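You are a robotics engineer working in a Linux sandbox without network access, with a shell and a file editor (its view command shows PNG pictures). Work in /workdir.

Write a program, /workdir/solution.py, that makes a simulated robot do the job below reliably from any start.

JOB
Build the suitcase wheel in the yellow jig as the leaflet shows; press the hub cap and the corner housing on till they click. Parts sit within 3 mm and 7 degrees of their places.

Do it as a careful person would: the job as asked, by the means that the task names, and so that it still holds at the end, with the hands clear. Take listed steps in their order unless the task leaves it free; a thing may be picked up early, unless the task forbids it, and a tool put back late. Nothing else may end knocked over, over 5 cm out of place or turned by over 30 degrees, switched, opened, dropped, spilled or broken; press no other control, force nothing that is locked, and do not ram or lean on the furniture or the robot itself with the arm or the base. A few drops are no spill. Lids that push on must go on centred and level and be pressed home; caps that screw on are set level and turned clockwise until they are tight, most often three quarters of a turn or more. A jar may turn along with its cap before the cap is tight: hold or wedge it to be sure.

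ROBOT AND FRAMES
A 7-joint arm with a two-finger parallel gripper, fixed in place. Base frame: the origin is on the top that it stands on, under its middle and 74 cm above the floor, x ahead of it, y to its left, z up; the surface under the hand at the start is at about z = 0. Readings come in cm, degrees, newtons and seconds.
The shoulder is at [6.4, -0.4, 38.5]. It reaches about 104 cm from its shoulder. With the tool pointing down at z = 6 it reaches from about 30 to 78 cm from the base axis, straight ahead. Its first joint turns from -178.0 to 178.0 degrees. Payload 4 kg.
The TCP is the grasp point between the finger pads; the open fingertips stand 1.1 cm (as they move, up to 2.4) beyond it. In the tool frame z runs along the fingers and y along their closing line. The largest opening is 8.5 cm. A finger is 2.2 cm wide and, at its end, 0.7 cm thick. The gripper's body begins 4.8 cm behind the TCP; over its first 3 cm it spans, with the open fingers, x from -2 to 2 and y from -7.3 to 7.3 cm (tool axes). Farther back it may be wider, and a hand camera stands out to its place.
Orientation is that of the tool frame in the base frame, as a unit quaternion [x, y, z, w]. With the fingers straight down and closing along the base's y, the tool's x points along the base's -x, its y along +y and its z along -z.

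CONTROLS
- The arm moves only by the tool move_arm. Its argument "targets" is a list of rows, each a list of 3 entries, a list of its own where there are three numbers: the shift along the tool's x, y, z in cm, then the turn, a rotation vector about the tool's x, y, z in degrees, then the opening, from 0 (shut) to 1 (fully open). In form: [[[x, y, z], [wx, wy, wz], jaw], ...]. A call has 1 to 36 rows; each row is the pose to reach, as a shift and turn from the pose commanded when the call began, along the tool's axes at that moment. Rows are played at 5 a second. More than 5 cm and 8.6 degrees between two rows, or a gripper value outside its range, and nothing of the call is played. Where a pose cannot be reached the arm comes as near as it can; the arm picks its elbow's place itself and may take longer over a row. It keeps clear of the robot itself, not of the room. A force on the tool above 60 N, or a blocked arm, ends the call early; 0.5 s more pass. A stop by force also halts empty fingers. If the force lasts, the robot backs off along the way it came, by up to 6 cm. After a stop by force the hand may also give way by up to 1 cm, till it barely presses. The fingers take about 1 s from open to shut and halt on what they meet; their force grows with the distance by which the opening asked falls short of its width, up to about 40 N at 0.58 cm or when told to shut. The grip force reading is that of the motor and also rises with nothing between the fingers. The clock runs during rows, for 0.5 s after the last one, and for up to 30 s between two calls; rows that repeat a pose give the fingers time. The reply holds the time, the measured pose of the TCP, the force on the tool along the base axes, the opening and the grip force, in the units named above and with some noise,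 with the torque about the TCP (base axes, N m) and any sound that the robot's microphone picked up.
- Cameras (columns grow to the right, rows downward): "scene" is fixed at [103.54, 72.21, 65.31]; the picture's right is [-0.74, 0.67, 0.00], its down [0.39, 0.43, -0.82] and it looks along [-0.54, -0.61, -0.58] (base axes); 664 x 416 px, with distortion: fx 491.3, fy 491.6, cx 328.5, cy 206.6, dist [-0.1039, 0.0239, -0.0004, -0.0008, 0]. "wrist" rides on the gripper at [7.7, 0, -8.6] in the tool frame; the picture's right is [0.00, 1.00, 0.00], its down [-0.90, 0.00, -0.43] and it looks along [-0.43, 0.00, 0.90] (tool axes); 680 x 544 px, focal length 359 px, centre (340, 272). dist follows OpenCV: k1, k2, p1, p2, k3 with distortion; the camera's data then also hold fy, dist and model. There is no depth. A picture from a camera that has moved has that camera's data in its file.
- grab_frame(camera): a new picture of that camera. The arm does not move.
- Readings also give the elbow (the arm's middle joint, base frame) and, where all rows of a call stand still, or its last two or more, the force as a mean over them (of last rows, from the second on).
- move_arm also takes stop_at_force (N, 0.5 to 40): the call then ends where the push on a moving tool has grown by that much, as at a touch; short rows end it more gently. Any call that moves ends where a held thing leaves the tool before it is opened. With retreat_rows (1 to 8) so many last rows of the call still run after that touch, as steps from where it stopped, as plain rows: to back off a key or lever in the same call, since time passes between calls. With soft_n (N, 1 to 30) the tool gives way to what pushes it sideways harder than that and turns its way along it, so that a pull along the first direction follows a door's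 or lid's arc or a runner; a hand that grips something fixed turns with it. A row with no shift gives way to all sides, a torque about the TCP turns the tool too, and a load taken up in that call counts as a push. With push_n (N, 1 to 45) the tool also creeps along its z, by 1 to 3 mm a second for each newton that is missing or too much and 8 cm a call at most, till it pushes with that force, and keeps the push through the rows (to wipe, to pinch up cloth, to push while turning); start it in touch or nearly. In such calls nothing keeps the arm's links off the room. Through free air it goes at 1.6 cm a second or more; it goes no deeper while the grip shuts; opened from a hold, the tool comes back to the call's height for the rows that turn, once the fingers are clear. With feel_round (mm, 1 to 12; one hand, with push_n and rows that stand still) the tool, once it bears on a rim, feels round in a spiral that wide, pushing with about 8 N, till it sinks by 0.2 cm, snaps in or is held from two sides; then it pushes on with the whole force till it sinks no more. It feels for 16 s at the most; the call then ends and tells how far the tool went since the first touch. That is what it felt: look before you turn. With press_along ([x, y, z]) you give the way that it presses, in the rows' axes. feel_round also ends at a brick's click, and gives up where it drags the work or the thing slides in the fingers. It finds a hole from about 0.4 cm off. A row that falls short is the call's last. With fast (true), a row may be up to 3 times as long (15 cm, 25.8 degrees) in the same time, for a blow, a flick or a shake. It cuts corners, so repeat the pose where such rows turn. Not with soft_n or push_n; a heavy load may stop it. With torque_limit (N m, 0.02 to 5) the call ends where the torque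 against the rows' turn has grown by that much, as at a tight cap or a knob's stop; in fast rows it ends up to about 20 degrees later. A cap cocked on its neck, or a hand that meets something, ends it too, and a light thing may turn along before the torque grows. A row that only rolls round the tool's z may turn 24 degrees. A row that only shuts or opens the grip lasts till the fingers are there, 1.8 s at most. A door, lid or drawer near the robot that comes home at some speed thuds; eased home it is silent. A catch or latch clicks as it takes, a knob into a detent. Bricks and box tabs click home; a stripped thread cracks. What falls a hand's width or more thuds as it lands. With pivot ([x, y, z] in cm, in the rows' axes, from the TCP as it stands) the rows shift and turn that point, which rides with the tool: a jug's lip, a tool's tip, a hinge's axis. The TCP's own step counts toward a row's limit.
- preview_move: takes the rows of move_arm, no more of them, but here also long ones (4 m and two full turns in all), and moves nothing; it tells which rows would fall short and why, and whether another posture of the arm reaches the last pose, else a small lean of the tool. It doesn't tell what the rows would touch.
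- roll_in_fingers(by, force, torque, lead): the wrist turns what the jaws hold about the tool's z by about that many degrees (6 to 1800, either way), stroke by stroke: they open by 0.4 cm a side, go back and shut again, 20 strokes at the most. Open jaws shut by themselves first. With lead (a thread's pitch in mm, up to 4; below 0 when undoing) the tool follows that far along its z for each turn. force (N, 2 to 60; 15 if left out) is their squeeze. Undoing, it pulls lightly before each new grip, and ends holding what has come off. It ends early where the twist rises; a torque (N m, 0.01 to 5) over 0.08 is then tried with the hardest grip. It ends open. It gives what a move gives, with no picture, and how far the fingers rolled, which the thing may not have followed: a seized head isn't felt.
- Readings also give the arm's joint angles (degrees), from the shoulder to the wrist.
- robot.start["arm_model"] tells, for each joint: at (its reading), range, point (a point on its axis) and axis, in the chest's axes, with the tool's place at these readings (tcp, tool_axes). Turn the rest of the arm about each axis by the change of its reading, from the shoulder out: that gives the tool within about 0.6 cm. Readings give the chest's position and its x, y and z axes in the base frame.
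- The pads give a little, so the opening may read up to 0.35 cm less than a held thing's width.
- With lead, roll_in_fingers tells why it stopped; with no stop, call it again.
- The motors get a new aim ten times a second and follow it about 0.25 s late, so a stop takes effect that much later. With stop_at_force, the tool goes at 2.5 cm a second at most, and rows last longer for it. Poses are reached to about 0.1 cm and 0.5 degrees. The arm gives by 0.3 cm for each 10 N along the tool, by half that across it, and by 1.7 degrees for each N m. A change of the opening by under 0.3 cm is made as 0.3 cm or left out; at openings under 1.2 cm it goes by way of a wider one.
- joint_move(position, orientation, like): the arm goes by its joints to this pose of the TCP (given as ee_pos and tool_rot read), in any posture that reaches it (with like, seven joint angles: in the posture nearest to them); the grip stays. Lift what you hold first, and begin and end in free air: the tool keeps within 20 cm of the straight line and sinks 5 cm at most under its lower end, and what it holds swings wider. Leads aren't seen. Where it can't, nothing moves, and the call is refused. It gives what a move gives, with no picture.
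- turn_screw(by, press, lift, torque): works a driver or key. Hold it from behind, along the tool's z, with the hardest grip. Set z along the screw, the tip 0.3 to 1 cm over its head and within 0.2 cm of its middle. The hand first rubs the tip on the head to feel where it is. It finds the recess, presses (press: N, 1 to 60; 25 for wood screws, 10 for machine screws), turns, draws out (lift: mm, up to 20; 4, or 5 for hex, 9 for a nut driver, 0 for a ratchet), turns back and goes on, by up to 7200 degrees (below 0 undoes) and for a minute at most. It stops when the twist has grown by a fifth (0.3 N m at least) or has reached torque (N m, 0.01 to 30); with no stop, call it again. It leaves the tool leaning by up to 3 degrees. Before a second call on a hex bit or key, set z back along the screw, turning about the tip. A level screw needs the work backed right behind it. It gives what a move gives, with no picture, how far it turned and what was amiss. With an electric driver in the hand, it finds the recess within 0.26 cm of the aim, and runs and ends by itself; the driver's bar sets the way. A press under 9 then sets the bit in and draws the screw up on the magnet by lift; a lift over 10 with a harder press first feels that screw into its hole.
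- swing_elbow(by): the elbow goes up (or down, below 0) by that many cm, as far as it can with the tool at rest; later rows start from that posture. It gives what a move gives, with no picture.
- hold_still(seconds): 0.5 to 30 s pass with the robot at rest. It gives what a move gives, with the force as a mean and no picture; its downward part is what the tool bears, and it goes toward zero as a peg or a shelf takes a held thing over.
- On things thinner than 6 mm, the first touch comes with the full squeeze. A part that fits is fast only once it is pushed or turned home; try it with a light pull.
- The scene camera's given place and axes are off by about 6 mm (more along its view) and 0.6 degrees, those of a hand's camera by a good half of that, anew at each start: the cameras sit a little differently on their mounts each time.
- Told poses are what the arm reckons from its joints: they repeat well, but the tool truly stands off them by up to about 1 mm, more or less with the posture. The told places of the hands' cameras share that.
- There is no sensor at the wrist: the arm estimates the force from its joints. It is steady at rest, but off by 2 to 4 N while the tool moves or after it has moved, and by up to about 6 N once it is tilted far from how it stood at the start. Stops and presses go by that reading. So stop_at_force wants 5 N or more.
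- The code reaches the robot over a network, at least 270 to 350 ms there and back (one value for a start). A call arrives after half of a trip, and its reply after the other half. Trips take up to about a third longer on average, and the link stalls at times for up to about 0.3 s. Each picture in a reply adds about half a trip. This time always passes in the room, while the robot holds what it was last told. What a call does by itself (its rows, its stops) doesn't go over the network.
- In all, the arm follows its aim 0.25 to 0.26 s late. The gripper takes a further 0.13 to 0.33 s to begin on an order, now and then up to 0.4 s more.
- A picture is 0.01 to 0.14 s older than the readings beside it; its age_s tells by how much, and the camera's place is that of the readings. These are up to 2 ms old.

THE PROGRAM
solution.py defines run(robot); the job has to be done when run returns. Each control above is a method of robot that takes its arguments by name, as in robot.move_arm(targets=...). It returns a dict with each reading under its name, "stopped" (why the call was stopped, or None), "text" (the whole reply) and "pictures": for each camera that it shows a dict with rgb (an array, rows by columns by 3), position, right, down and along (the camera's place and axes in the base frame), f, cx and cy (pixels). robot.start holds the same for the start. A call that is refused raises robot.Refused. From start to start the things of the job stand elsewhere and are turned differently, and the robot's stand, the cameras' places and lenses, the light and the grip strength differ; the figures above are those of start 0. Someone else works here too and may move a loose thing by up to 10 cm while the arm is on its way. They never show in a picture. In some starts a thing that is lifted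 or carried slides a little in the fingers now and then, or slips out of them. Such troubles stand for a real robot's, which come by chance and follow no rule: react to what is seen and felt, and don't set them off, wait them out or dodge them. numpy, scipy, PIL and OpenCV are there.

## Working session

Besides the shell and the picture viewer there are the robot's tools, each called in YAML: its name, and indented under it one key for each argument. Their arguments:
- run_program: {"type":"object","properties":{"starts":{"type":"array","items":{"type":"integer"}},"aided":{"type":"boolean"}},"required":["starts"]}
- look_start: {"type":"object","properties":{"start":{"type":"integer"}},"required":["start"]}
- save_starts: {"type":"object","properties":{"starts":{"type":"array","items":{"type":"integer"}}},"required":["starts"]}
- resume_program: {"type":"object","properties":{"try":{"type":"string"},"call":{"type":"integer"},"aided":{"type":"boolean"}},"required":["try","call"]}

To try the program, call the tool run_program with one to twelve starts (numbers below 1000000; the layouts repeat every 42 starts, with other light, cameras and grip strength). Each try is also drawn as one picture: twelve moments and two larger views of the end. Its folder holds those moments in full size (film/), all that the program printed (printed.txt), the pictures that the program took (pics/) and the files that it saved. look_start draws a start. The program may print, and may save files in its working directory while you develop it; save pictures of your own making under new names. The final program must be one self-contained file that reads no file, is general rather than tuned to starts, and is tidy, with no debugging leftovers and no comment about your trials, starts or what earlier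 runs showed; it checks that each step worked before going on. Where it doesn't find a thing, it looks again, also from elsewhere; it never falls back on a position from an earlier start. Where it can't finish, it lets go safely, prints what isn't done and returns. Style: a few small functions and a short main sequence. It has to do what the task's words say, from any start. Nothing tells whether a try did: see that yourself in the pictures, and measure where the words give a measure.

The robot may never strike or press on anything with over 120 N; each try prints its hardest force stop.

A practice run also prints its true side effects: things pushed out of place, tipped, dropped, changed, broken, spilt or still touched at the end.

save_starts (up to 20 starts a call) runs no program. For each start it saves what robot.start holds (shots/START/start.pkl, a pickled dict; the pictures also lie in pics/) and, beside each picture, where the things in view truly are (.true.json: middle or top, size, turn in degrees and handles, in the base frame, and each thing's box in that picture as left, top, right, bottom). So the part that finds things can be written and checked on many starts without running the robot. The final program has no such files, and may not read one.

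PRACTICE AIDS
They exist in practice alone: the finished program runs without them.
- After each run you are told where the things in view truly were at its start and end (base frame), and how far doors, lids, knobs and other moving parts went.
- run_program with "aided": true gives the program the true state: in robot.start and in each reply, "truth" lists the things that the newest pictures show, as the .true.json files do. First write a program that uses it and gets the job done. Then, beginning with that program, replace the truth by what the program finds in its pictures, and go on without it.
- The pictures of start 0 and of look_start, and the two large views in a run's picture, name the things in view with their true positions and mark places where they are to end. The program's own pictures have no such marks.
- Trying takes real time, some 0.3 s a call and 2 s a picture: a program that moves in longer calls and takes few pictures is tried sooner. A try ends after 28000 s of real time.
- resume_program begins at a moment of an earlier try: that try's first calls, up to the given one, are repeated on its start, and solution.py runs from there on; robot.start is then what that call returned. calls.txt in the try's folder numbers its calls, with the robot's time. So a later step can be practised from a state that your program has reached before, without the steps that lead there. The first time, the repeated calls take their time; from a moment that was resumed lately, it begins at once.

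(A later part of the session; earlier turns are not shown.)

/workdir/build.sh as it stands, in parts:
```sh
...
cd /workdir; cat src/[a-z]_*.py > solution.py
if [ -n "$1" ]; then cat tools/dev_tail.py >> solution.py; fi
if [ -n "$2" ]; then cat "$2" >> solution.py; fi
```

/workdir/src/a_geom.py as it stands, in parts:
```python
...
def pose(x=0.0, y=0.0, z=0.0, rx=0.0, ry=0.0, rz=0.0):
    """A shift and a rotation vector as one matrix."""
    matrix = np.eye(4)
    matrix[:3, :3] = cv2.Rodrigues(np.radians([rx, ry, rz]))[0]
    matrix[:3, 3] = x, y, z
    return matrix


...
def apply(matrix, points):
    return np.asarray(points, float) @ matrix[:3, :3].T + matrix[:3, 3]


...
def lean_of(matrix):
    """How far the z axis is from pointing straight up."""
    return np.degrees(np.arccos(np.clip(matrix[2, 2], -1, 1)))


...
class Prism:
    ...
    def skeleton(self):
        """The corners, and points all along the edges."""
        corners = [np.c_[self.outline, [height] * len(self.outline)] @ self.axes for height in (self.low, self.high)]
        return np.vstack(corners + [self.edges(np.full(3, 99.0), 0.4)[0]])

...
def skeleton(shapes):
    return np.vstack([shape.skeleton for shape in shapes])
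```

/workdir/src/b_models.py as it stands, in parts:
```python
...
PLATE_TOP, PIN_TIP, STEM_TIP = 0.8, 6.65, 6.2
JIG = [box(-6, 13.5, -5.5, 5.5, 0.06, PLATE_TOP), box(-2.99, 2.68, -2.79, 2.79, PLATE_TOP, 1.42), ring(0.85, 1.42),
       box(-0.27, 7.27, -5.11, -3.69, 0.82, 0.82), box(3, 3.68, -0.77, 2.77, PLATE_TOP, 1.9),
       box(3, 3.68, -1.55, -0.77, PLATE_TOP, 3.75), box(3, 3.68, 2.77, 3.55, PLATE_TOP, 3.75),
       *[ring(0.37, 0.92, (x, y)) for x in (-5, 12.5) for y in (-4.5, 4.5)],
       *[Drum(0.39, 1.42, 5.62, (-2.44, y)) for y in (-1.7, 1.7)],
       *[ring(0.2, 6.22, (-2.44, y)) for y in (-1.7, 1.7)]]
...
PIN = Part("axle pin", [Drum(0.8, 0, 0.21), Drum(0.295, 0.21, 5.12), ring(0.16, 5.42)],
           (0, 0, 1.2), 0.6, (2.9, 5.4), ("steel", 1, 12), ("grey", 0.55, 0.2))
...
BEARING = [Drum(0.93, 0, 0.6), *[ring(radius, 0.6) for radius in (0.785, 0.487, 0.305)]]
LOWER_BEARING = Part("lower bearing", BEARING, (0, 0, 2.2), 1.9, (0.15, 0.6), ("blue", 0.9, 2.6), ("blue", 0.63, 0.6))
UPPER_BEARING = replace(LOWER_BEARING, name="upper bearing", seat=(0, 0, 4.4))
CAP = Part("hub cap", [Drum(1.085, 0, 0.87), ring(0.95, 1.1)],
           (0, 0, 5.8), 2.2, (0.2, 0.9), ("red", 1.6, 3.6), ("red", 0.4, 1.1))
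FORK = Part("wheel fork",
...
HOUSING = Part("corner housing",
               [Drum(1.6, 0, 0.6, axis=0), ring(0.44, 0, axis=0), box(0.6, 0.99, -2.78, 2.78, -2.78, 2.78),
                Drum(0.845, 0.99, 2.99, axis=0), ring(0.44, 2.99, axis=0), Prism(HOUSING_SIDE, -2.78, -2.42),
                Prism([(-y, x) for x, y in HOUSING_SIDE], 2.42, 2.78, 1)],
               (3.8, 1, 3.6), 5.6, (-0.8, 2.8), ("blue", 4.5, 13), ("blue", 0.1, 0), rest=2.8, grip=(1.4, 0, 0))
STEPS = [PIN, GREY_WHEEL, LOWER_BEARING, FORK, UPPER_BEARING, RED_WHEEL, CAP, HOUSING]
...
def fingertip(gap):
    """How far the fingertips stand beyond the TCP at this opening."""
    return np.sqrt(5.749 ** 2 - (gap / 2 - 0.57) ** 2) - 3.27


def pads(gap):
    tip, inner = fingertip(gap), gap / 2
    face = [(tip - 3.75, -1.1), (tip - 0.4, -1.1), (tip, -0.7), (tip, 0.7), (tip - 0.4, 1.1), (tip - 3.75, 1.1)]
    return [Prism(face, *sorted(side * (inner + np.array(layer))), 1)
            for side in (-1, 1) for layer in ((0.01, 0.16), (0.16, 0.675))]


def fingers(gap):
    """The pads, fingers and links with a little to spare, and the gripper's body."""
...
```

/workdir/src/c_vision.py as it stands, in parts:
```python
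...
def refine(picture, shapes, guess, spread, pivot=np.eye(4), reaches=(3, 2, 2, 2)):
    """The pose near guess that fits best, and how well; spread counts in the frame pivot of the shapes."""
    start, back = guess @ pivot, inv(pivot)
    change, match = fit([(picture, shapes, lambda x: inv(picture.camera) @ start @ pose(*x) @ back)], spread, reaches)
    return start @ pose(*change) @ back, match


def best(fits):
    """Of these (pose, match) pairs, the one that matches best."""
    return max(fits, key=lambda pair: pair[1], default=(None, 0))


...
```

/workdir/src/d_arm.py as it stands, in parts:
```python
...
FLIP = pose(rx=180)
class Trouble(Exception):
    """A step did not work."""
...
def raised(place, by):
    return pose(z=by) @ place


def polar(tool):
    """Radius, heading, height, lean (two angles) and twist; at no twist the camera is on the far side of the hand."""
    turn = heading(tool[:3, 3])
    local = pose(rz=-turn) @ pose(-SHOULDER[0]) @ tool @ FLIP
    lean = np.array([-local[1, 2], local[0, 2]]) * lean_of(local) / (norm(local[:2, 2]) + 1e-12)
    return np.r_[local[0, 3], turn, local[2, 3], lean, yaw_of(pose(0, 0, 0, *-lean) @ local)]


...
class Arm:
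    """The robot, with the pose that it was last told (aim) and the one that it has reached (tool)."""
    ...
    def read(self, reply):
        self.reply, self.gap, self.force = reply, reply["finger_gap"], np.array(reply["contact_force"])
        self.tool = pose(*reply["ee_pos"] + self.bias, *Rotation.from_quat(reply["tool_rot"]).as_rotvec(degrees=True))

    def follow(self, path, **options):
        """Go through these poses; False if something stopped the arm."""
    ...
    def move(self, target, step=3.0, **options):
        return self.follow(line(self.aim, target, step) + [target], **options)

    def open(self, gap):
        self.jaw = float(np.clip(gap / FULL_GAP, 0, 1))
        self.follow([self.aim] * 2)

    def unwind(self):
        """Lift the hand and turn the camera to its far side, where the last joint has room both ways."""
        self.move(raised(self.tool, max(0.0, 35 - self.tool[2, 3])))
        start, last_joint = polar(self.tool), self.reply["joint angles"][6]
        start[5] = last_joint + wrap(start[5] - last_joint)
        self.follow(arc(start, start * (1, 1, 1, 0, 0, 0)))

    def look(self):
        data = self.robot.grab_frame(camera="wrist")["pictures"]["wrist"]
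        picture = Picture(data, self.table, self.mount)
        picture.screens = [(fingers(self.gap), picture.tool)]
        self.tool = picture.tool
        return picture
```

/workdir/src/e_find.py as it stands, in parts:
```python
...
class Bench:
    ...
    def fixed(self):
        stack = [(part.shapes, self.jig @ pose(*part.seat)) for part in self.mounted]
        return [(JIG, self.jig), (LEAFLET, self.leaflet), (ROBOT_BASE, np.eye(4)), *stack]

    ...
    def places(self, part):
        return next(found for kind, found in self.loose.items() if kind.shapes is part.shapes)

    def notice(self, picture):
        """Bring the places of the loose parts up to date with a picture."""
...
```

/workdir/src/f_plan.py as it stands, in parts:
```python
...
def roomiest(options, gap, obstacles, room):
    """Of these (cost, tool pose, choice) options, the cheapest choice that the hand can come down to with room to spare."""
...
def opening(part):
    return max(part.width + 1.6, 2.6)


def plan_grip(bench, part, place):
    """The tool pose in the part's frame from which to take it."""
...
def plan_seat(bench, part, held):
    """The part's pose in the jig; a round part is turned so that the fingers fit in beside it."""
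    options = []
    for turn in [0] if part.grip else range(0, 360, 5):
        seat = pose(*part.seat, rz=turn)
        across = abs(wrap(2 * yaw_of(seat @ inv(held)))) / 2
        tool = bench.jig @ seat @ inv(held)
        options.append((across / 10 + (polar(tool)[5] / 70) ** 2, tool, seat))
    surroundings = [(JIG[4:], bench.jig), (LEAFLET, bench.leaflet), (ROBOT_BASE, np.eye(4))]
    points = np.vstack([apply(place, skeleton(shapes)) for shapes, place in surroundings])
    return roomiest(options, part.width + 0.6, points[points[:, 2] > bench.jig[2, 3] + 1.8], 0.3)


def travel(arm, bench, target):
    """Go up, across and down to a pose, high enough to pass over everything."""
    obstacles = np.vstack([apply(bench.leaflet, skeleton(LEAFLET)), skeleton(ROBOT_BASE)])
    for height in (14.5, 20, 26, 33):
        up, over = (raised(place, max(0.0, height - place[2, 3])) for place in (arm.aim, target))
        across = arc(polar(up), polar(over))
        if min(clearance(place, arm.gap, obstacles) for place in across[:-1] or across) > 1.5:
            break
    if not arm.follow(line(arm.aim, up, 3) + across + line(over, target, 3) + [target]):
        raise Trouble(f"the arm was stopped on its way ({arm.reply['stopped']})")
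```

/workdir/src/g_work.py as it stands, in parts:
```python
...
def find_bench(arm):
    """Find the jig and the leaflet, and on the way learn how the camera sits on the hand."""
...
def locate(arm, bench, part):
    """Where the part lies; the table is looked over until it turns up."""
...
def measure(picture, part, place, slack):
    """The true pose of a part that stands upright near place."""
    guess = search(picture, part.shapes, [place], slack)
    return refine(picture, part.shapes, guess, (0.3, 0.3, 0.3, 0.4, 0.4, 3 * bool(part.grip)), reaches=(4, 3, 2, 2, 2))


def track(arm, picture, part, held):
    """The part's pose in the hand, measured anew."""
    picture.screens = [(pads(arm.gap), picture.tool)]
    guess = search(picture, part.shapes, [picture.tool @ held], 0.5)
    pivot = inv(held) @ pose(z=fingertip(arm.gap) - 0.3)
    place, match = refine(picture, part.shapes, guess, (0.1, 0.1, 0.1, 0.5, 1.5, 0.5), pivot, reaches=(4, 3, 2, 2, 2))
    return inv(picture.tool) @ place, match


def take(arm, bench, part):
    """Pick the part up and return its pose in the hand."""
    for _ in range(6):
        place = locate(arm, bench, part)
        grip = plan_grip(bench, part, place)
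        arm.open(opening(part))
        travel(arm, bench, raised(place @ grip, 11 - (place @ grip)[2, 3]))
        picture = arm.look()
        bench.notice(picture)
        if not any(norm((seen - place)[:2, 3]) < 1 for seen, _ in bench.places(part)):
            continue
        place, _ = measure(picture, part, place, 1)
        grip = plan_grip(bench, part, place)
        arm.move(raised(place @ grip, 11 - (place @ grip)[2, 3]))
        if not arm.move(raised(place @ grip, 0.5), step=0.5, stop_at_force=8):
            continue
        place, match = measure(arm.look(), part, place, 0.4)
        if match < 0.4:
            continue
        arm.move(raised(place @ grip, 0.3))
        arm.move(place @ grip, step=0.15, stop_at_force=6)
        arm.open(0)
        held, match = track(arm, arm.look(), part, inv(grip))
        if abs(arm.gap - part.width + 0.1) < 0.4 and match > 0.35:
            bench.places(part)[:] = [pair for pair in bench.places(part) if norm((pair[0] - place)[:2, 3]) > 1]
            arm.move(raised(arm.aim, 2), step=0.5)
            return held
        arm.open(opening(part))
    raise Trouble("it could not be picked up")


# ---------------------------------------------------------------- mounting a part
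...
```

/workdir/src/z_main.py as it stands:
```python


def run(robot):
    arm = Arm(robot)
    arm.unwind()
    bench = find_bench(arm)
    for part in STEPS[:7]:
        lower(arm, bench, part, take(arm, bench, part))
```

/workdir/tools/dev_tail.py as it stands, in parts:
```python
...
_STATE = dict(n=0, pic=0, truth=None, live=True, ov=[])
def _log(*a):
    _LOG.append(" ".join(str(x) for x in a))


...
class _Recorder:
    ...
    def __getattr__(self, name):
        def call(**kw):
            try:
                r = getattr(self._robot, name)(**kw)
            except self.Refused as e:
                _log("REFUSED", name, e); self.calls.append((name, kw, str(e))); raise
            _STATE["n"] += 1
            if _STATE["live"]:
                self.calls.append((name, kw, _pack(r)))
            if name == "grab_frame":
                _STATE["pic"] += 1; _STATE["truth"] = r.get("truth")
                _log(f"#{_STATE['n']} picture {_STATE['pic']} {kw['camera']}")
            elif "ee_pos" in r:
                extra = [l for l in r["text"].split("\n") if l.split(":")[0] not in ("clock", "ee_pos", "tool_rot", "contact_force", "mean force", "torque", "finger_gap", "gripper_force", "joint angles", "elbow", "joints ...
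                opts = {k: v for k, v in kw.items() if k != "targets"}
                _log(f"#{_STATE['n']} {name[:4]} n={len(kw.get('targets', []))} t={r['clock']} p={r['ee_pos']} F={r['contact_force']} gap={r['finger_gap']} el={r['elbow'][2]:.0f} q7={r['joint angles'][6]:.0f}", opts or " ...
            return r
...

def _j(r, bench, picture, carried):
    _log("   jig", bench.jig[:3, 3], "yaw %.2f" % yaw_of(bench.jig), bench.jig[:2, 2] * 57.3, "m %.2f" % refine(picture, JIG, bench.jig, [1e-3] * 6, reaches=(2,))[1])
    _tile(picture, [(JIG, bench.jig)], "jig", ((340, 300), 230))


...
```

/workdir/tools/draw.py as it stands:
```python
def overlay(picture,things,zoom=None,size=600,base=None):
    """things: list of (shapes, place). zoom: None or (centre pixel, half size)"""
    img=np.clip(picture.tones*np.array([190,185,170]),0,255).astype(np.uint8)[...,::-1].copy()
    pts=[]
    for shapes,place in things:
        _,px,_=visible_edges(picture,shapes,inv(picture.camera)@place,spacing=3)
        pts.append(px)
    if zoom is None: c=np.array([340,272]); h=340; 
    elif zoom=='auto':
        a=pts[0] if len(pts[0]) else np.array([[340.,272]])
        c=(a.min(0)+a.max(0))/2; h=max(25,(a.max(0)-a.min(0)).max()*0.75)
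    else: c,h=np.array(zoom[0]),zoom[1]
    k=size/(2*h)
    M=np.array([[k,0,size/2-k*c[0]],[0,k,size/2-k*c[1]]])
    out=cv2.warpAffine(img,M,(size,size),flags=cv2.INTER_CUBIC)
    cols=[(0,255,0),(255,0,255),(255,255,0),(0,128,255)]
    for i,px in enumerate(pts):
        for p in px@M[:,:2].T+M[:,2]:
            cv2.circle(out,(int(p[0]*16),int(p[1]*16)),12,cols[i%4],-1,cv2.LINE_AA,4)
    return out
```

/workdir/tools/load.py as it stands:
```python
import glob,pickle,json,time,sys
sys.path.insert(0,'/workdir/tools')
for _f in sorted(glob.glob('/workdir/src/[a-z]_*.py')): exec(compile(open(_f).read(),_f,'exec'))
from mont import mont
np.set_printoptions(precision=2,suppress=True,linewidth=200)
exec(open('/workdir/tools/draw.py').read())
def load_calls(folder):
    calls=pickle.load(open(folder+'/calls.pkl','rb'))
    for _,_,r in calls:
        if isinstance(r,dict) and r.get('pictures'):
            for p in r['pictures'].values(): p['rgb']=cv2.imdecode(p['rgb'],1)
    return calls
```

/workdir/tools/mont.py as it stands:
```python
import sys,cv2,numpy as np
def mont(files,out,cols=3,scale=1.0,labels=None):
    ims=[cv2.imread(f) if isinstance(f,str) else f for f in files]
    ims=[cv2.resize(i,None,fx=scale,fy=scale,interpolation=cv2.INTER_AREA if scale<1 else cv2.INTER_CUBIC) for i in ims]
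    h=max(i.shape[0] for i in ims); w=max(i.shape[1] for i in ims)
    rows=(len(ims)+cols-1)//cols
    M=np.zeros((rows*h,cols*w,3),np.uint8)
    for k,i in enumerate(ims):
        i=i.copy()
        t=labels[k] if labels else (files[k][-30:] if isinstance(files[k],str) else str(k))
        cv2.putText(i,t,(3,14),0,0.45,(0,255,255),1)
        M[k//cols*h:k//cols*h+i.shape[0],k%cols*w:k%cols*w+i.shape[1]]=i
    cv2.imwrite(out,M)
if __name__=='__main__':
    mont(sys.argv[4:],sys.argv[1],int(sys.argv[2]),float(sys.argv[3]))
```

resume_program:
  try: "runs/011_start4"
  call: 76

```text
start 4: the program ran to its end; ended at 196 s after 45 calls; force stops 0; side effects: sp bearing1 is still touched; picture: runs/014_start4/film.png
truly, at the start (base frame, cm): axle pin middle [52.8, 39.7, 2.7], turned -25.0 degrees; spinner wheel middle [39.7, 39.1, 0.7], turned 4.0 degrees; ball bearing middle [61.3, 57.0, 0.3], turned -18.0 degrees; wheel fork middle [73.9, 35.3, 2.5], turned 55.0 degrees; ball bearing middle [33.5, 28.3, 0.3], turned 37.0 degrees; spinner wheel middle [37.3, 6.3, 0.7], turned -151.0 degrees; hub cap middle [65.0, 22.0, 0.6], turned 38.0 degrees; corner housing middle [53.6, 10.2, 2.8], turned -76.0 degrees
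truly, at the end (base frame, cm): axle pin middle [55.9, 30.4, 3.8], turned -22.0 degrees; spinner wheel middle [55.9, 30.3, 2.1], turned 0.0 degrees; ball bearing middle [61.3, 57.0, 0.3], turned -18.0 degrees; wheel fork middle [73.9, 35.3, 2.5], turned 55.0 degrees; ball bearing middle [55.8, 30.3, 7.3], turned 32.0 degrees; spinner wheel middle [37.3, 6.3, 0.7], turned -151.0 degrees; hub cap middle [65.0, 22.0, 0.6], turned 38.0 degrees; corner housing middle [53.6, 10.2, 2.8], turned -76.0 degrees; fork board middle [75.9, 37.9, 1.3], turned -142.0 degrees; wheel leaflet middle [73.8, 1.9, 13.3], turned -141.0 degrees
(0, -0.08) [56.03, 30.37, 10.01] ([55.96, 30.35, 9.45], 0.0) ([55.98, 30.33, 9.23], -0.6) ([56.04, 30.39, 9.19], 3.1) ([56.05, 30.43, 9.19], 5.7)
(-0.08, -0.08) [55.91, 30.44, 10.0] ([55.89, 30.41, 9.4], -0.7) ([55.91, 30.4, 9.21], 1.2) ([55.96, 30.44, 9.2], 4.2) ([56.02, 30.47, 9.17], 6.6)
(-0.12, 0) [55.87, 30.48, 9.97] ([55.86, 30.48, 9.39], 0.1) ([55.91, 30.49, 9.2], 1.1) ([55.94, 30.52, 9.19], 4.1) ([56.02, 30.57, 9.2], 6.2)
(0.08, 0) [56.06, 30.44, 9.96] ([56.06, 30.49, 9.39], 0.0) ([56.07, 30.46, 9.19], 0.9) ([56.12, 30.5, 9.18], 4.0) ([56.16, 30.56, 9.18], 6.5)
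(0, 0.08) [55.97, 30.58, 9.99] ([55.99, 30.58, 9.35], 1.4) ([56.0, 30.58, 9.19], 3.0) ([56.05, 30.61, 9.18], 5.2)
(0, 0) [55.99, 30.47, 10.02] ([55.99, 30.47, 9.35], 0.4) ([56.01, 30.49, 9.18], 1.3) ([56.06, 30.53, 9.17], 4.4) ([56.14, 30.58, 9.17], 7.6)
(0, -0.15) [56.07, 30.37, 9.9] ([56.01, 30.33, 9.33], 0.9) ([56.03, 30.35, 9.22], 2.3) ([56.06, 30.38, 9.2], 4.2) ([56.16, 30.42, 9.16], 6.6)
(-0.15, -0.15) [55.88, 30.32, 9.98] ([55.89, 30.32, 9.41], 1.6) ([55.97, 30.4, 9.4], 6.2)
```

```bash
cd /workdir && cat > solution.py <<'E'
import numpy as np, pickle
from scipy.spatial.transform import Rotation
def run(robot):
    r=robot.start
    R=Rotation.from_quat(r["tool_rot"]).as_matrix()
    cur=np.zeros(3)
    def go(ps,**k):
        nonlocal cur
        r=robot.move_arm(targets=[[list(R.T@(np.array(p)-cur)),[0,0,0],0] for p in ps],**k)
        cur=np.array(ps[-1],float)
        return r
    rad=np.array([.85,.53,0])
    for z in np.arange(.7,3.3,.15):
        d=max(0,z-.85)
        r=go([np.array([0,-.04,-z])-rad*d*.33]*3); print(round(z,2),r["ee_pos"],r["contact_force"],r["stopped"])
        if z>1.3 and r["contact_force"][2]<3: break
E
```

```text
(no output)
```

resume_program:
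  try: "runs/011_start4"
  call: 76

```text
start 4: the program ran to its end; ended at 160 s after 18 calls; force stops 0; side effects: sp bearing1 is still touched; picture: runs/015_start4/film.png
truly, at the start (base frame, cm): axle pin middle [52.8, 39.7, 2.7], turned -25.0 degrees; spinner wheel middle [39.7, 39.1, 0.7], turned 4.0 degrees; ball bearing middle [61.3, 57.0, 0.3], turned -18.0 degrees; wheel fork middle [73.9, 35.3, 2.5], turned 55.0 degrees; ball bearing middle [33.5, 28.3, 0.3], turned 37.0 degrees; spinner wheel middle [37.3, 6.3, 0.7], turned -151.0 degrees; hub cap middle [65.0, 22.0, 0.6], turned 38.0 degrees; corner housing middle [53.6, 10.2, 2.8], turned -76.0 degrees
truly, at the end (base frame, cm): axle pin middle [55.9, 30.3, 3.8], turned -22.0 degrees; spinner wheel middle [55.9, 30.3, 2.1], turned -1.0 degrees; ball bearing middle [61.3, 57.0, 0.3], turned -18.0 degrees; wheel fork middle [73.9, 35.3, 2.5], turned 55.0 degrees; ball bearing middle [55.9, 30.3, 5.6], turned 32.0 degrees; hub cap middle [65.0, 22.0, 0.6], turned 38.0 degrees; corner housing middle [53.6, 10.2, 2.8], turned -76.0 degrees; fork board middle [75.9, 37.9, 1.3], turned -142.0 degrees; wheel leaflet middle [73.8, 1.9, 13.3], turned -141.0 degrees
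0.7 [55.96, 30.39, 9.35] [0.2, -0.8, 1.5] None
0.85 [55.96, 30.41, 9.2] [0.5, -0.8, 1.9] None
1.0 [56.03, 30.44, 9.21] [-0.1, -1.6, 5.1] None
1.15 [56.0, 30.42, 9.2] [-0.4, -1.3, 5.9] None
1.3 [56.02, 30.42, 9.17] [-0.5, -1.4, 8.3] None
1.45 [56.0, 30.44, 9.14] [0.1, -1.6, 7.8] None
1.6 [56.03, 30.43, 9.05] [-0.2, -1.6, 9.7] None
1.75 [56.02, 30.43, 9.04] [0.1, -0.7, 11.3] None
1.9 [56.03, 30.43, 9.04] [-0.7, -1.1, 14.5] None
2.05 [56.04, 30.44, 9.04] [-1.4, -1.6, 16.1] None
2.2 [56.02, 30.44, 8.93] [-0.2, -1.8, 16.3] None
2.35 [56.02, 30.45, 8.89] [-1.0, -2.2, 17.9] None
2.5 [56.01, 30.44, 8.88] [-0.1, -1.1, 19.6] None
2.65 [56.04, 30.44, 8.73] [0.1, -0.5, 19.7] None
2.8 [55.99, 30.42, 8.5] [1.3, -0.9, 19.7] None
2.95 [55.95, 30.43, 8.39] [2.2, -0.7, 19.2] None
3.1 [55.94, 30.41, 8.31] [1.6, -0.7, 20.0] None
3.25 [55.93, 30.4, 8.18] [1.0, 0.3, 20.6] None
```

```bash
cd /workdir
python - <<'E'
exec(open('tools/load.py').read())
c=load_calls('runs/011_start2')
ov=cv2.imread('runs/011_start2/ov0.jpg')
im=c[17][2]['pictures']['wrist']['rgb'][...,::-1]
cv2.imwrite('/tmp/a.png',np.vstack([ov[:320,:1280],np.hstack([cv2.resize(c[i][2]['pictures']['wrist']['rgb'][...,::-1][150:450,190:490],(640,640),interpolation=cv2.INTER_CUBIC) for i in (13,17)])]))
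E
```

```text
(no output)
```

View /tmp/a.png

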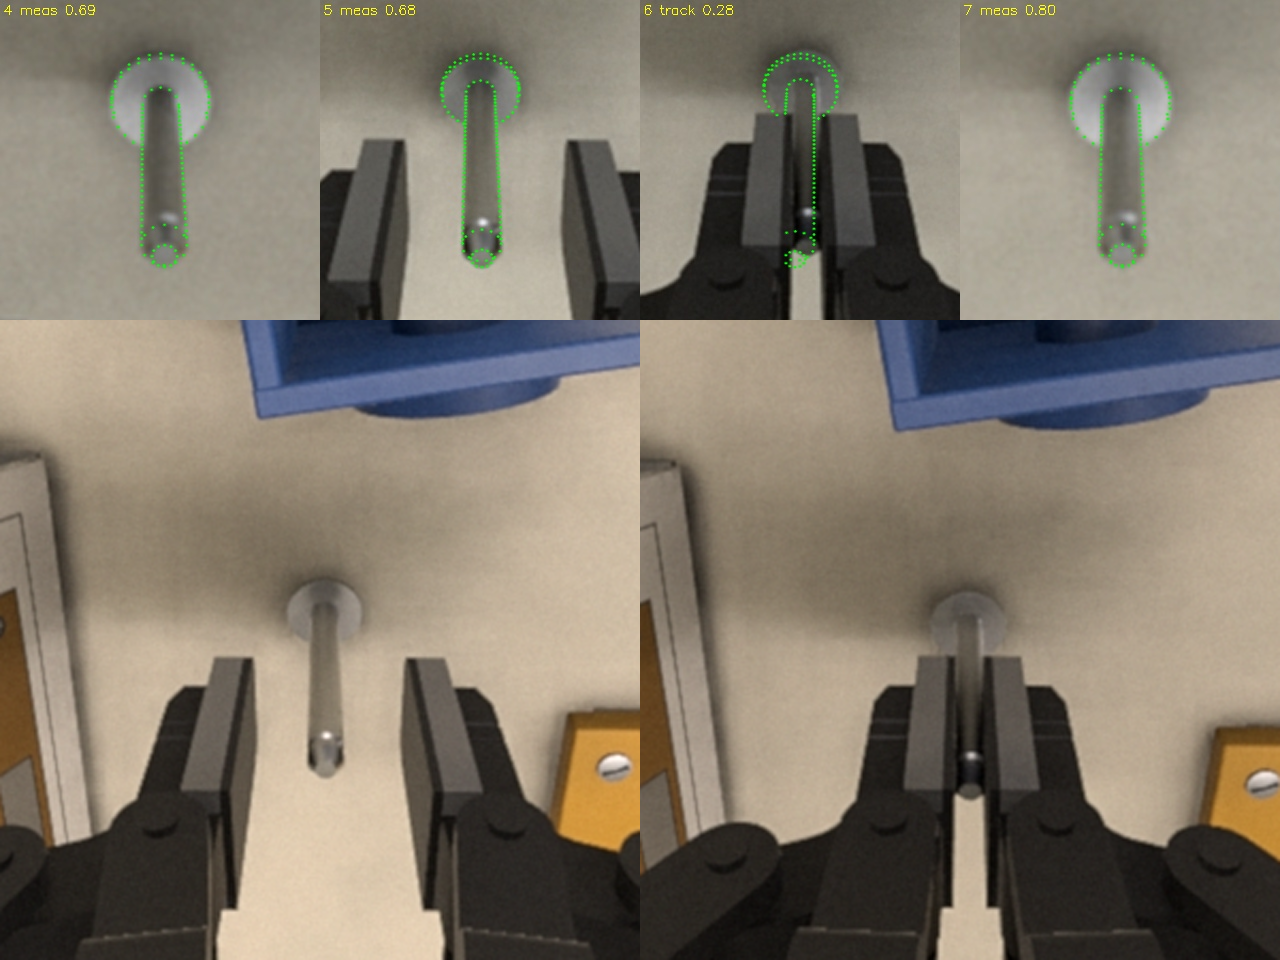

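```bash
cd /workdir && python - <<'E'
import json,glob,numpy as np
w=lambda a:(a+180)%360-180
for s in range(32):
    T={}
    for f in glob.glob(f'shots/{s}/pics/*.true.json'):
        for t in json.load(open(f))['things']: T.setdefault(t['name'],{})[tuple(t['centre'])]=t
    g=lambda n:list(T.get(n,{}).values())
    L=g('wheel leaflet'); out=f"{s:2d} "
    ly=L[0]['yaw'] if L else None
    out+=f"leaf {ly} "
    for n,off in (('wheel fork',163),('corner housing',-32)):
        for t in g(n):
            c=t['centre']; h=np.degrees(np.arctan2(c[1],c[0]-6))
            out+=f"| {n[-4:]} r{np.hypot(c[0]-6,c[1]):3.0f} rel.head {w(t['yaw']+off-h):5.0f} rel.leaf {w(t['yaw']+off-(ly or 0)):5.0f} "
    out+="| "+" ".join(f"{n[-4:]}{np.hypot(t['centre'][0]-6,t['centre'][1]):3.0f}" for n in ('axle pin','spinner wheel','ball bearing','hub cap') for t in g(n))
    print(out)
E
```

```text
 0 leaf None | fork r 61 rel.head  -176 rel.leaf  -173 | sing r 38 rel.head   146 rel.leaf   165 |  pin 81 heel 73 heel 43 ring 40 ring 26  cap 24
 1 leaf 179.0 | fork r 52 rel.head   173 rel.leaf     3 | sing r 26 rel.head   139 rel.leaf    -7 |  pin 65 heel 69 heel 43 ring 53 ring 35  cap 57
 2 leaf None | fork r 18 rel.head    15 rel.leaf    21 | sing r 62 rel.head     7 rel.leaf     9 |  pin 54 heel 43 heel 66 ring 41 ring 71  cap 54
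 3 leaf None | fork r 65 rel.head   160 rel.leaf   174 | sing r 29 rel.head   171 rel.leaf  -164 |  pin 51 heel 76 heel 28 ring 51 ring 32  cap 38
 4 leaf None | fork r 77 rel.head  -169 rel.leaf  -142 | sing r 49 rel.head  -120 rel.leaf  -108 |  pin 61 heel 52 heel 32 ring 79 ring 39  cap 63
 5 leaf -175.0 | fork r 65 rel.head  -176 rel.leaf    -3 | sing r 40 rel.head  -146 rel.leaf    30 |  pin 53 heel 70 heel 33 ring 61 ring 55  cap 50
 6 leaf -128.0 | fork r 63 rel.head  -175 rel.leaf    -4 | sing r 31 rel.head  -179 rel.leaf    -1 |  pin 80 heel 81 heel 31 ring 62 ring 44  cap 60
 7 leaf -178.0 | fork r 77 rel.head  -157 rel.leaf    31 | sing r 32 rel.head   157 rel.leaf   -17 |  pin 58 heel 66 heel 39 ring 57 ring 54  cap 59
 8 leaf 172.0 | fork r 72 rel.head  -175 rel.leaf    21 | sing r 31 rel.head  -173 rel.leaf    28 |  pin 55 heel 61 heel 37 ring 46 ring 29  cap 57
 9 leaf None | fork r 64 rel.head  -164 rel.leaf  -162 | sing r 17 rel.head  -155 rel.leaf  -148 |  pin 51 heel 44 heel 32 ring 42 ring 35  cap 35
10 leaf 170.0 | fork r 76 rel.head   173 rel.leaf     8 | sing r 35 rel.head  -146 rel.leaf    43 |  pin 68 heel 57 heel 36 ring 41 ring 65  cap 47
11 leaf 0.0 | fork r 28 rel.head   -93 rel.leaf   -29 | sing r 63 rel.head   -17 rel.leaf    14 |  pin 40 heel 32 heel 56 ring 53 ring 70  cap 61
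12 leaf 176.0 | fork r 69 rel.head   160 rel.leaf    -7 | sing r 39 rel.head  -171 rel.leaf    27 |  pin 71 heel 89 heel 37 ring 56 ring 58  cap 47
13 leaf None | fork r 64 rel.head   171 rel.leaf   178 | sing r 27 rel.head   178 rel.leaf  -157 |  pin 69 heel 87 heel 48 ring 60 ring 51  cap 44
14 leaf None | fork r 67 rel.head   160 rel.leaf   165 | sing r 31 rel.head   130 rel.leaf   145 |  pin 71 heel 43 heel 30 ring 77 ring 48  cap 58
15 leaf -177.0 | fork r 56 rel.head  -154 rel.leaf    23 | sing r 22 rel.head   146 rel.leaf   -27 |  pin 47 heel 76 heel 39 ring 38 ring 42  cap 38
16 leaf None | fork r 66 rel.head   172 rel.leaf   177 | sing r 36 rel.head   159 rel.leaf   168 |  pin 71 heel 49 heel 41 ring 74 ring 31  cap 39
17 leaf -172.0 | fork r 66 rel.head   166 rel.leaf   -12 | sing r 31 rel.head   168 rel.leaf    -3 |  pin 80 heel 50 heel 41 ring 60 ring 25  cap 39
18 leaf None | fork r 62 rel.head   167 rel.leaf   178 | sing r 19 rel.head   148 rel.leaf  -170 |  pin 81 heel 52 heel 32 ring 66 ring 42  cap 28
19 leaf -2.0 | fork r 27 rel.head   -53 rel.leaf    -4 | sing r 64 rel.head    -3 rel.leaf    25 |  pin 37 heel 20 heel 69 ring 54 ring 79  cap 58
20 leaf 178.0 | fork r 73 rel.head   162 rel.leaf    -3 | sing r 38 rel.head   175 rel.leaf    17 |  pin 62 heel 46 heel 37 ring 52 ring 27  cap 41
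21 leaf None | fork r 60 rel.head  -127 rel.leaf  -111 | sing r 36 rel.head  -111 rel.leaf  -117 |  pin 50 heel 66 heel 15 ring 72 ring 53  cap 34
22 leaf 94.0 | fork r 73 rel.head   173 rel.leaf    -7 | sing r 37 rel.head  -156 rel.leaf    27 |  pin 67 heel 74 heel 39 ring 62 ring 52  cap 26
23 leaf None | fork r 76 rel.head   164 rel.leaf  -131 | sing r 39 rel.head  -179 rel.leaf  -118 |  pin 69 heel 73 heel 32 ring 64 ring 62  cap 60
24 leaf None | fork r 58 rel.head  -178 rel.leaf  -177 | sing r 20 rel.head  -166 rel.leaf  -148 |  pin 58 heel 49 heel 31 ring 70 ring 26  cap 35
25 leaf 49.0 | fork r 26 rel.head    41 rel.leaf    17 | sing r 61 rel.head     2 rel.leaf     1 |  pin 46 heel 38 heel 61 ring 46 ring 66  cap 71
26 leaf -178.0 | fork r 63 rel.head  -163 rel.leaf    18 | sing r 36 rel.head   178 rel.leaf    26 |  pin 78 heel 59 heel 37 ring 27 ring 25  cap 42
27 leaf 175.0 | fork r 69 rel.head  -179 rel.leaf    13 | sing r 31 rel.head  -176 rel.leaf    35 |  pin 73 heel 83 heel 51 ring 56 ring 41  cap 36
28 leaf -175.0 | fork r 69 rel.head   173 rel.leaf   -10 | sing r 26 rel.head   149 rel.leaf   -20 |  pin 59 heel 45 heel 36 ring 74 ring 66  cap 33
29 leaf None | fork r 73 rel.head   168 rel.leaf   176 | sing r 26 rel.head   157 rel.leaf  -178 |  pin 67 heel 75 heel 44 ring 57 ring 41  cap 51
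30 leaf None | fork r 69 rel.head   171 rel.leaf  -178 | sing r 35 rel.head   137 rel.leaf   155 |  pin 73 heel 83 heel 49 ring 51 ring 67  cap 33
31 leaf None | fork r 67 rel.head   174 rel.leaf  -177 | sing r 24 rel.head  -177 rel.leaf  -154 |  pin 81 heel 48 heel 27 ring 57 ring 54  cap 37
```

```bash
cd /workdir && python - <<'E'
s=open('src/d_arm.py').read()
s=s.replace('''    def unwind(self):''','''    def push(self, goal, way, limit):
        """Creep along way to goal against a resistance, making up for how the arm yields; True at a click."""
        unloaded, clicked = self.force, False
        for _ in range(70):
            left = (goal - self.tool)[:3, 3] @ way
            if left < 0.02 or clicked or (unloaded - self.force) @ way > limit:
                break
            on_line = pose(*way * (0.2 - left)) @ goal
            if not self.follow([on_line @ inv(self.tool) @ self.aim]):
                break
            clicked = "click" in self.reply["text"]
        self.move(pose(*-way * ((goal - self.tool)[:3, 3] @ way)) @ goal, step=0.5)
        return clicked

    def unwind(self):''')
s=s.replace("self.move(raised(self.tool, max(0.0, 35 - self.tool[2, 3])))","self.move(raised(self.aim, max(0.0, 35 - self.aim[2, 3])))").replace("polar(self.tool), self.reply","polar(self.aim), self.reply")
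open('src/d_arm.py','w').write(s)

s=open('src/b_models.py').read()
s=s.replace('(0, 0, 2.2), 1.9, (0.15, 0.6)','(0, 0, 2.2), 1.9, (0.0, 0.6)').replace('(0, 0, 5.8), 2.2, (0.2, 0.9)','(0, 0, 5.8), 2.2, (0.0, 0.9)').replace('5.6, (-0.8, 2.8)','5.6, (-1.7, 2.0)')
open('src/b_models.py','w').write(s)

s=open('src/f_plan.py').read()
a=s.index("    surroundings = [(JIG[4:]"); b=s.index("def travel")
s=s[:a]+'''    points = np.vstack([apply(place, skeleton(shapes)) for shapes, place in bench.fixed()])
    local = apply(inv(bench.jig), points)
    beside = (norm(local[:, :2], axis=1) > 1.2) & (local[:, 2] > part.seat[2] + part.band[0] + 0.6 * (part is LOWER_BEARING))
    return roomiest(options, part.width + 0.6, points[beside], 0.3)


'''+s[b:]
open('src/f_plan.py','w').write(s)

s=open('src/g_work.py').read()
a=s.index("def track(")
s=s[:a]+'''def track(arm, picture, part, held):
    """The part's pose in the hand, measured anew; it may have slid along the pads."""
    picture.screens = [(pads(arm.gap), picture.tool)]
    pivot = inv(held) @ pose(z=fingertip(arm.gap) - 0.3)
    fits = []
    for slide in (0, 0.25, 0.5, 0.8, 1.2, -0.25, -0.5):
        guess = picture.tool @ pose(z=slide) @ held
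        place, match = refine(picture, part.shapes, guess, (0.1, 0.02, 0.1, 0.3, 1.5, 0.3), pivot, reaches=(4, 3, 2, 2, 2))
        fits.append((inv(picture.tool) @ place, match - 0.03 * bool(slide)))
    return best(fits)


def take(arm, bench, part):
    """Pick the part up and return its pose in the hand."""
    for _ in range(6):
        place = locate(arm, bench, part)
        grip = plan_grip(bench, part, place)
        arm.open(opening(part))
        travel(arm, bench, raised(place @ grip, 11 - (place @ grip)[2, 3]))
        picture = arm.look()
        bench.notice(picture)
        if not any(norm((seen - place)[:2, 3]) < 1 for seen, _ in bench.places(part)):
            continue
        place, _ = measure(picture, part, place, 1)
        grip = plan_grip(bench, part, place)
        arm.move(raised(place @ grip, 11 - (place @ grip)[2, 3]))
        if not arm.move(raised(place @ grip, 0.6), step=0.5, stop_at_force=8):
            continue
        place, match = measure(arm.look(), part, place, 0.4)
        if match < 0.4:
            continue
        arm.move(raised(place @ grip, 0.4))
        if part.band[0] == 0:
            arm.move(raised(place @ grip, -0.7), step=0.1, stop_at_force=5)
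            _log("TOUCH", part.name, "tilt %.0f" % lean_of(grip @ FLIP), (arm.tool - place @ grip)[:3, 3], arm.force)
            arm.move(raised(place @ grip, (arm.tool - place @ grip)[2, 3] + 0.1))
        else:
            arm.move(place @ grip, step=0.15, stop_at_force=6)
        arm.open(0)
        held, match = track(arm, arm.look(), part, inv(arm.tool) @ place)
        if abs(arm.gap - part.width + 0.1) < 0.3:
            bench.places(part)[:] = [pair for pair in bench.places(part) if norm((pair[0] - place)[:2, 3]) > 1]
            arm.move(raised(arm.aim, 2), step=0.5)
            return held
        arm.open(opening(part))
    raise Trouble("it could not be picked up")


# ---------------------------------------------------------------- mounting a part


def sight_jig(bench, picture, carried):
    stack = bench.fixed()[3:]
    picture.screens = picture.screens + carried + stack
    jig, match = refine(picture, JIG, bench.jig, (0.2, 0.2, 0.2, 0.3, 0.3, 0.3), reaches=(7, 5, 3, 2, 2))
    if match > 0.4:
        bench.jig = jig


def line_up(arm, bench, part, held, seat, offsets):
    """Bring the held part to each offset from its seat in turn, looking at both before every move."""
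    for offset in offsets:
        picture = arm.look()
        held, match = track(arm, picture, part, held)
        picture.screens = [(fingers(arm.gap), picture.tool)]
        sight_jig(bench, picture, [(part.shapes, picture.tool @ held)])
        arm.move(bench.jig @ pose(*offset) @ seat @ inv(held))
    return held


def offset_of(bench, part, place):
    return (inv(bench.jig) @ place)[:3, 3] - part.seat


def let_go(arm, bench, part, seat):
    arm.open(part.width + 0.9)
    arm.move(raised(arm.aim, 7), step=1.5)
    picture = arm.look()
    sight_jig(bench, picture, [(part.shapes, bench.jig @ seat)])
    picture.screens = [(fingers(arm.gap), picture.tool)]
    place, match = measure(picture, part, bench.jig @ seat, 0.8)
    _log("RESTS AT", offset_of(bench, part, place), round(match, 2))


def press(arm, bench, part):
    """Press the part home with the fingertips."""
    top = part.seat[2] + skeleton(part.shapes[:2])[:, 2].max()
    gap = 0 if part is CAP else 0.95
    turn = 0 if abs(polar(bench.jig @ FLIP)[5]) < 90 else 180
    goal = bench.jig @ pose(z=top + fingertip(gap), rz=turn) @ FLIP
    arm.move(raised(goal, 7))
    arm.open(gap)
    arm.move(raised(goal, PIN_TIP + 0.7 - top))
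    arm.move(raised(goal, -0.2), step=0.25, stop_at_force=6)
    _log("PRESS from", (arm.tool - goal)[:3, 3])
    clicked = arm.push(raised(goal, -0.4), -bench.jig[:3, 2], 48)
    _log("PRESSED to", (arm.tool - goal)[:3, 3], clicked)
    arm.move(raised(goal, 8), step=1.5)


def lower(arm, bench, part, held):
    """Thread the part onto the pin, or stand the pin in its pocket, and let go."""
    seat = plan_seat(bench, part, held)
    entry = 0.25 if part is PIN else PIN_TIP - part.seat[2] - skeleton(part.shapes[:1])[:, 2].min()
    travel(arm, bench, bench.jig @ pose(z=max(entry + 2, 5.5)) @ seat @ inv(held))
    held = line_up(arm, bench, part, held, seat, [(0, 0, entry + 0.8), (0, 0, entry + 0.4)])
    arm.move(bench.jig @ pose(z=-0.6) @ seat @ inv(held), step=0.2, stop_at_force=6)
    offset = offset_of(bench, part, arm.tool @ held)
    _log("ENDED AT", part.name, offset, "entry %.2f" % entry)
    clicked = False
    if offset[2] > 0.15 or part is CAP:
        floor = 0.6 if part is LOWER_BEARING else -0.3
        clicked = arm.push(bench.jig @ pose(z=floor) @ seat @ inv(held), -bench.jig[:3, 2], 45)
        _log("PUSHED TO", offset_of(bench, part, arm.tool @ held), clicked)
    now, match = track(arm, arm.look(), part, held)
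    _log("SEEN AT", offset_of(bench, part, arm.tool @ now))
    if offset_of(bench, part, arm.tool @ now)[2] > max(entry - 0.5, 0.3) and part is not CAP:
        raise Trouble("blocked")
    let_go(arm, bench, part, seat)
    if part is LOWER_BEARING or part is CAP and not clicked:
        press(arm, bench, part)
    bench.mounted.append(part)


def slide(arm, bench, part, held):
    seat = plan_seat(bench, part, held)
    entry = STEM_TIP - part.seat[0]
    travel(arm, bench, bench.jig @ pose(entry + 1.5, 0, 5) @ seat @ inv(held))
    held = line_up(arm, bench, part, held, seat, [(entry + 0.8, 0, 0.5), (entry + 0.5, 0, 0)])
    arm.move(bench.jig @ pose(-0.6) @ seat @ inv(held), step=0.2, stop_at_force=6)
    _log("ENDED AT", part.name, offset_of(bench, part, arm.tool @ held), "entry %.2f" % entry)
    clicked = arm.push(bench.jig @ pose(-0.6) @ seat @ inv(held), -bench.jig[:3, 0], 48)
    _log("PUSHED TO", offset_of(bench, part, arm.tool @ held), clicked)
    now, match = track(arm, arm.look(), part, held)
    _log("SEEN AT", offset_of(bench, part, arm.tool @ now))
    let_go(arm, bench, part, seat)
    bench.mounted.append(part)
'''
open('src/g_work.py','w').write(s)
open('src/z_main.py','w').write('''

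def run(robot):
    arm = Arm(robot)
    arm.unwind()
    bench = find_bench(arm)
    for part in STEPS:
        (slide if part is HOUSING else lower)(arm, bench, part, take(arm, bench, part))
''')
s=open('tools/dev_tail.py').read()
s=s.replace('''                _log(f"#{_STATE['n']} picture {_STATE['pic']} {kw['camera']}")''','''                _log(f"#{_STATE['n']} picture {_STATE['pic']} {kw['camera']}")
                if r.get("truth") and _STATE.get("jig") is not None:
                    near = [t for t in r["truth"] if "centre" in t and norm(np.array(t["centre"][:2]) - _STATE["jig"][:2, 3]) < 9]
                    if near: _log("   truth", "; ".join(f"{t['name'].split()[-1]} {t['centre']} t{t.get('tilt')} {t.get('foot_top_z')}" for t in near))''')
s=s.replace('''def _j(r, bench, picture, carried):
''','''def _j(r, bench, picture, carried):
    _STATE["jig"] = bench.jig
''')
s=s.replace('''" | ".join(extra)[:300])''','''" | ".join(extra).replace("the force on the tool changed by as much as was asked; the commanded pose now lies on the row's line, as far along as the tool got", "touch")[:300])''')
open('tools/dev_tail.py','w').write(s)
E
./build.sh dev
```

```text
(no output)
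```

run_program:
  starts: [4]
  aided: true

```text
start 4: the program ran to its end; ended at 490 s after 328 calls; force stops 0; side effects: none; picture: runs/016_start4/film.png
truly, at the start (base frame, cm): axle pin middle [52.8, 39.7, 2.7], turned -25.0 degrees; spinner wheel middle [39.7, 39.1, 0.7], turned 4.0 degrees; ball bearing middle [61.3, 57.0, 0.3], turned -18.0 degrees; wheel fork middle [73.9, 35.3, 2.5], turned 55.0 degrees; ball bearing middle [33.5, 28.3, 0.3], turned 37.0 degrees; spinner wheel middle [37.3, 6.3, 0.7], turned -151.0 degrees; hub cap middle [65.0, 22.0, 0.6], turned 38.0 degrees; corner housing middle [53.6, 10.2, 2.8], turned -76.0 degrees
truly, at the end (base frame, cm): spinner wheel middle [56.0, 30.4, 2.1], turned 0.0 degrees; wheel fork middle [54.8, 28.0, 3.6], turned 113.0 degrees; spinner wheel middle [56.0, 30.4, 5.2], turned -118.0 degrees; hub cap middle [56.0, 30.4, 6.4], turned 62.0 degrees; corner housing middle [52.3, 25.3, 3.6], turned 46.0 degrees; fork board middle [75.9, 37.9, 1.3], turned -142.0 degrees; wheel leaflet middle [73.8, 1.9, 13.3], turned -141.0 degrees
```

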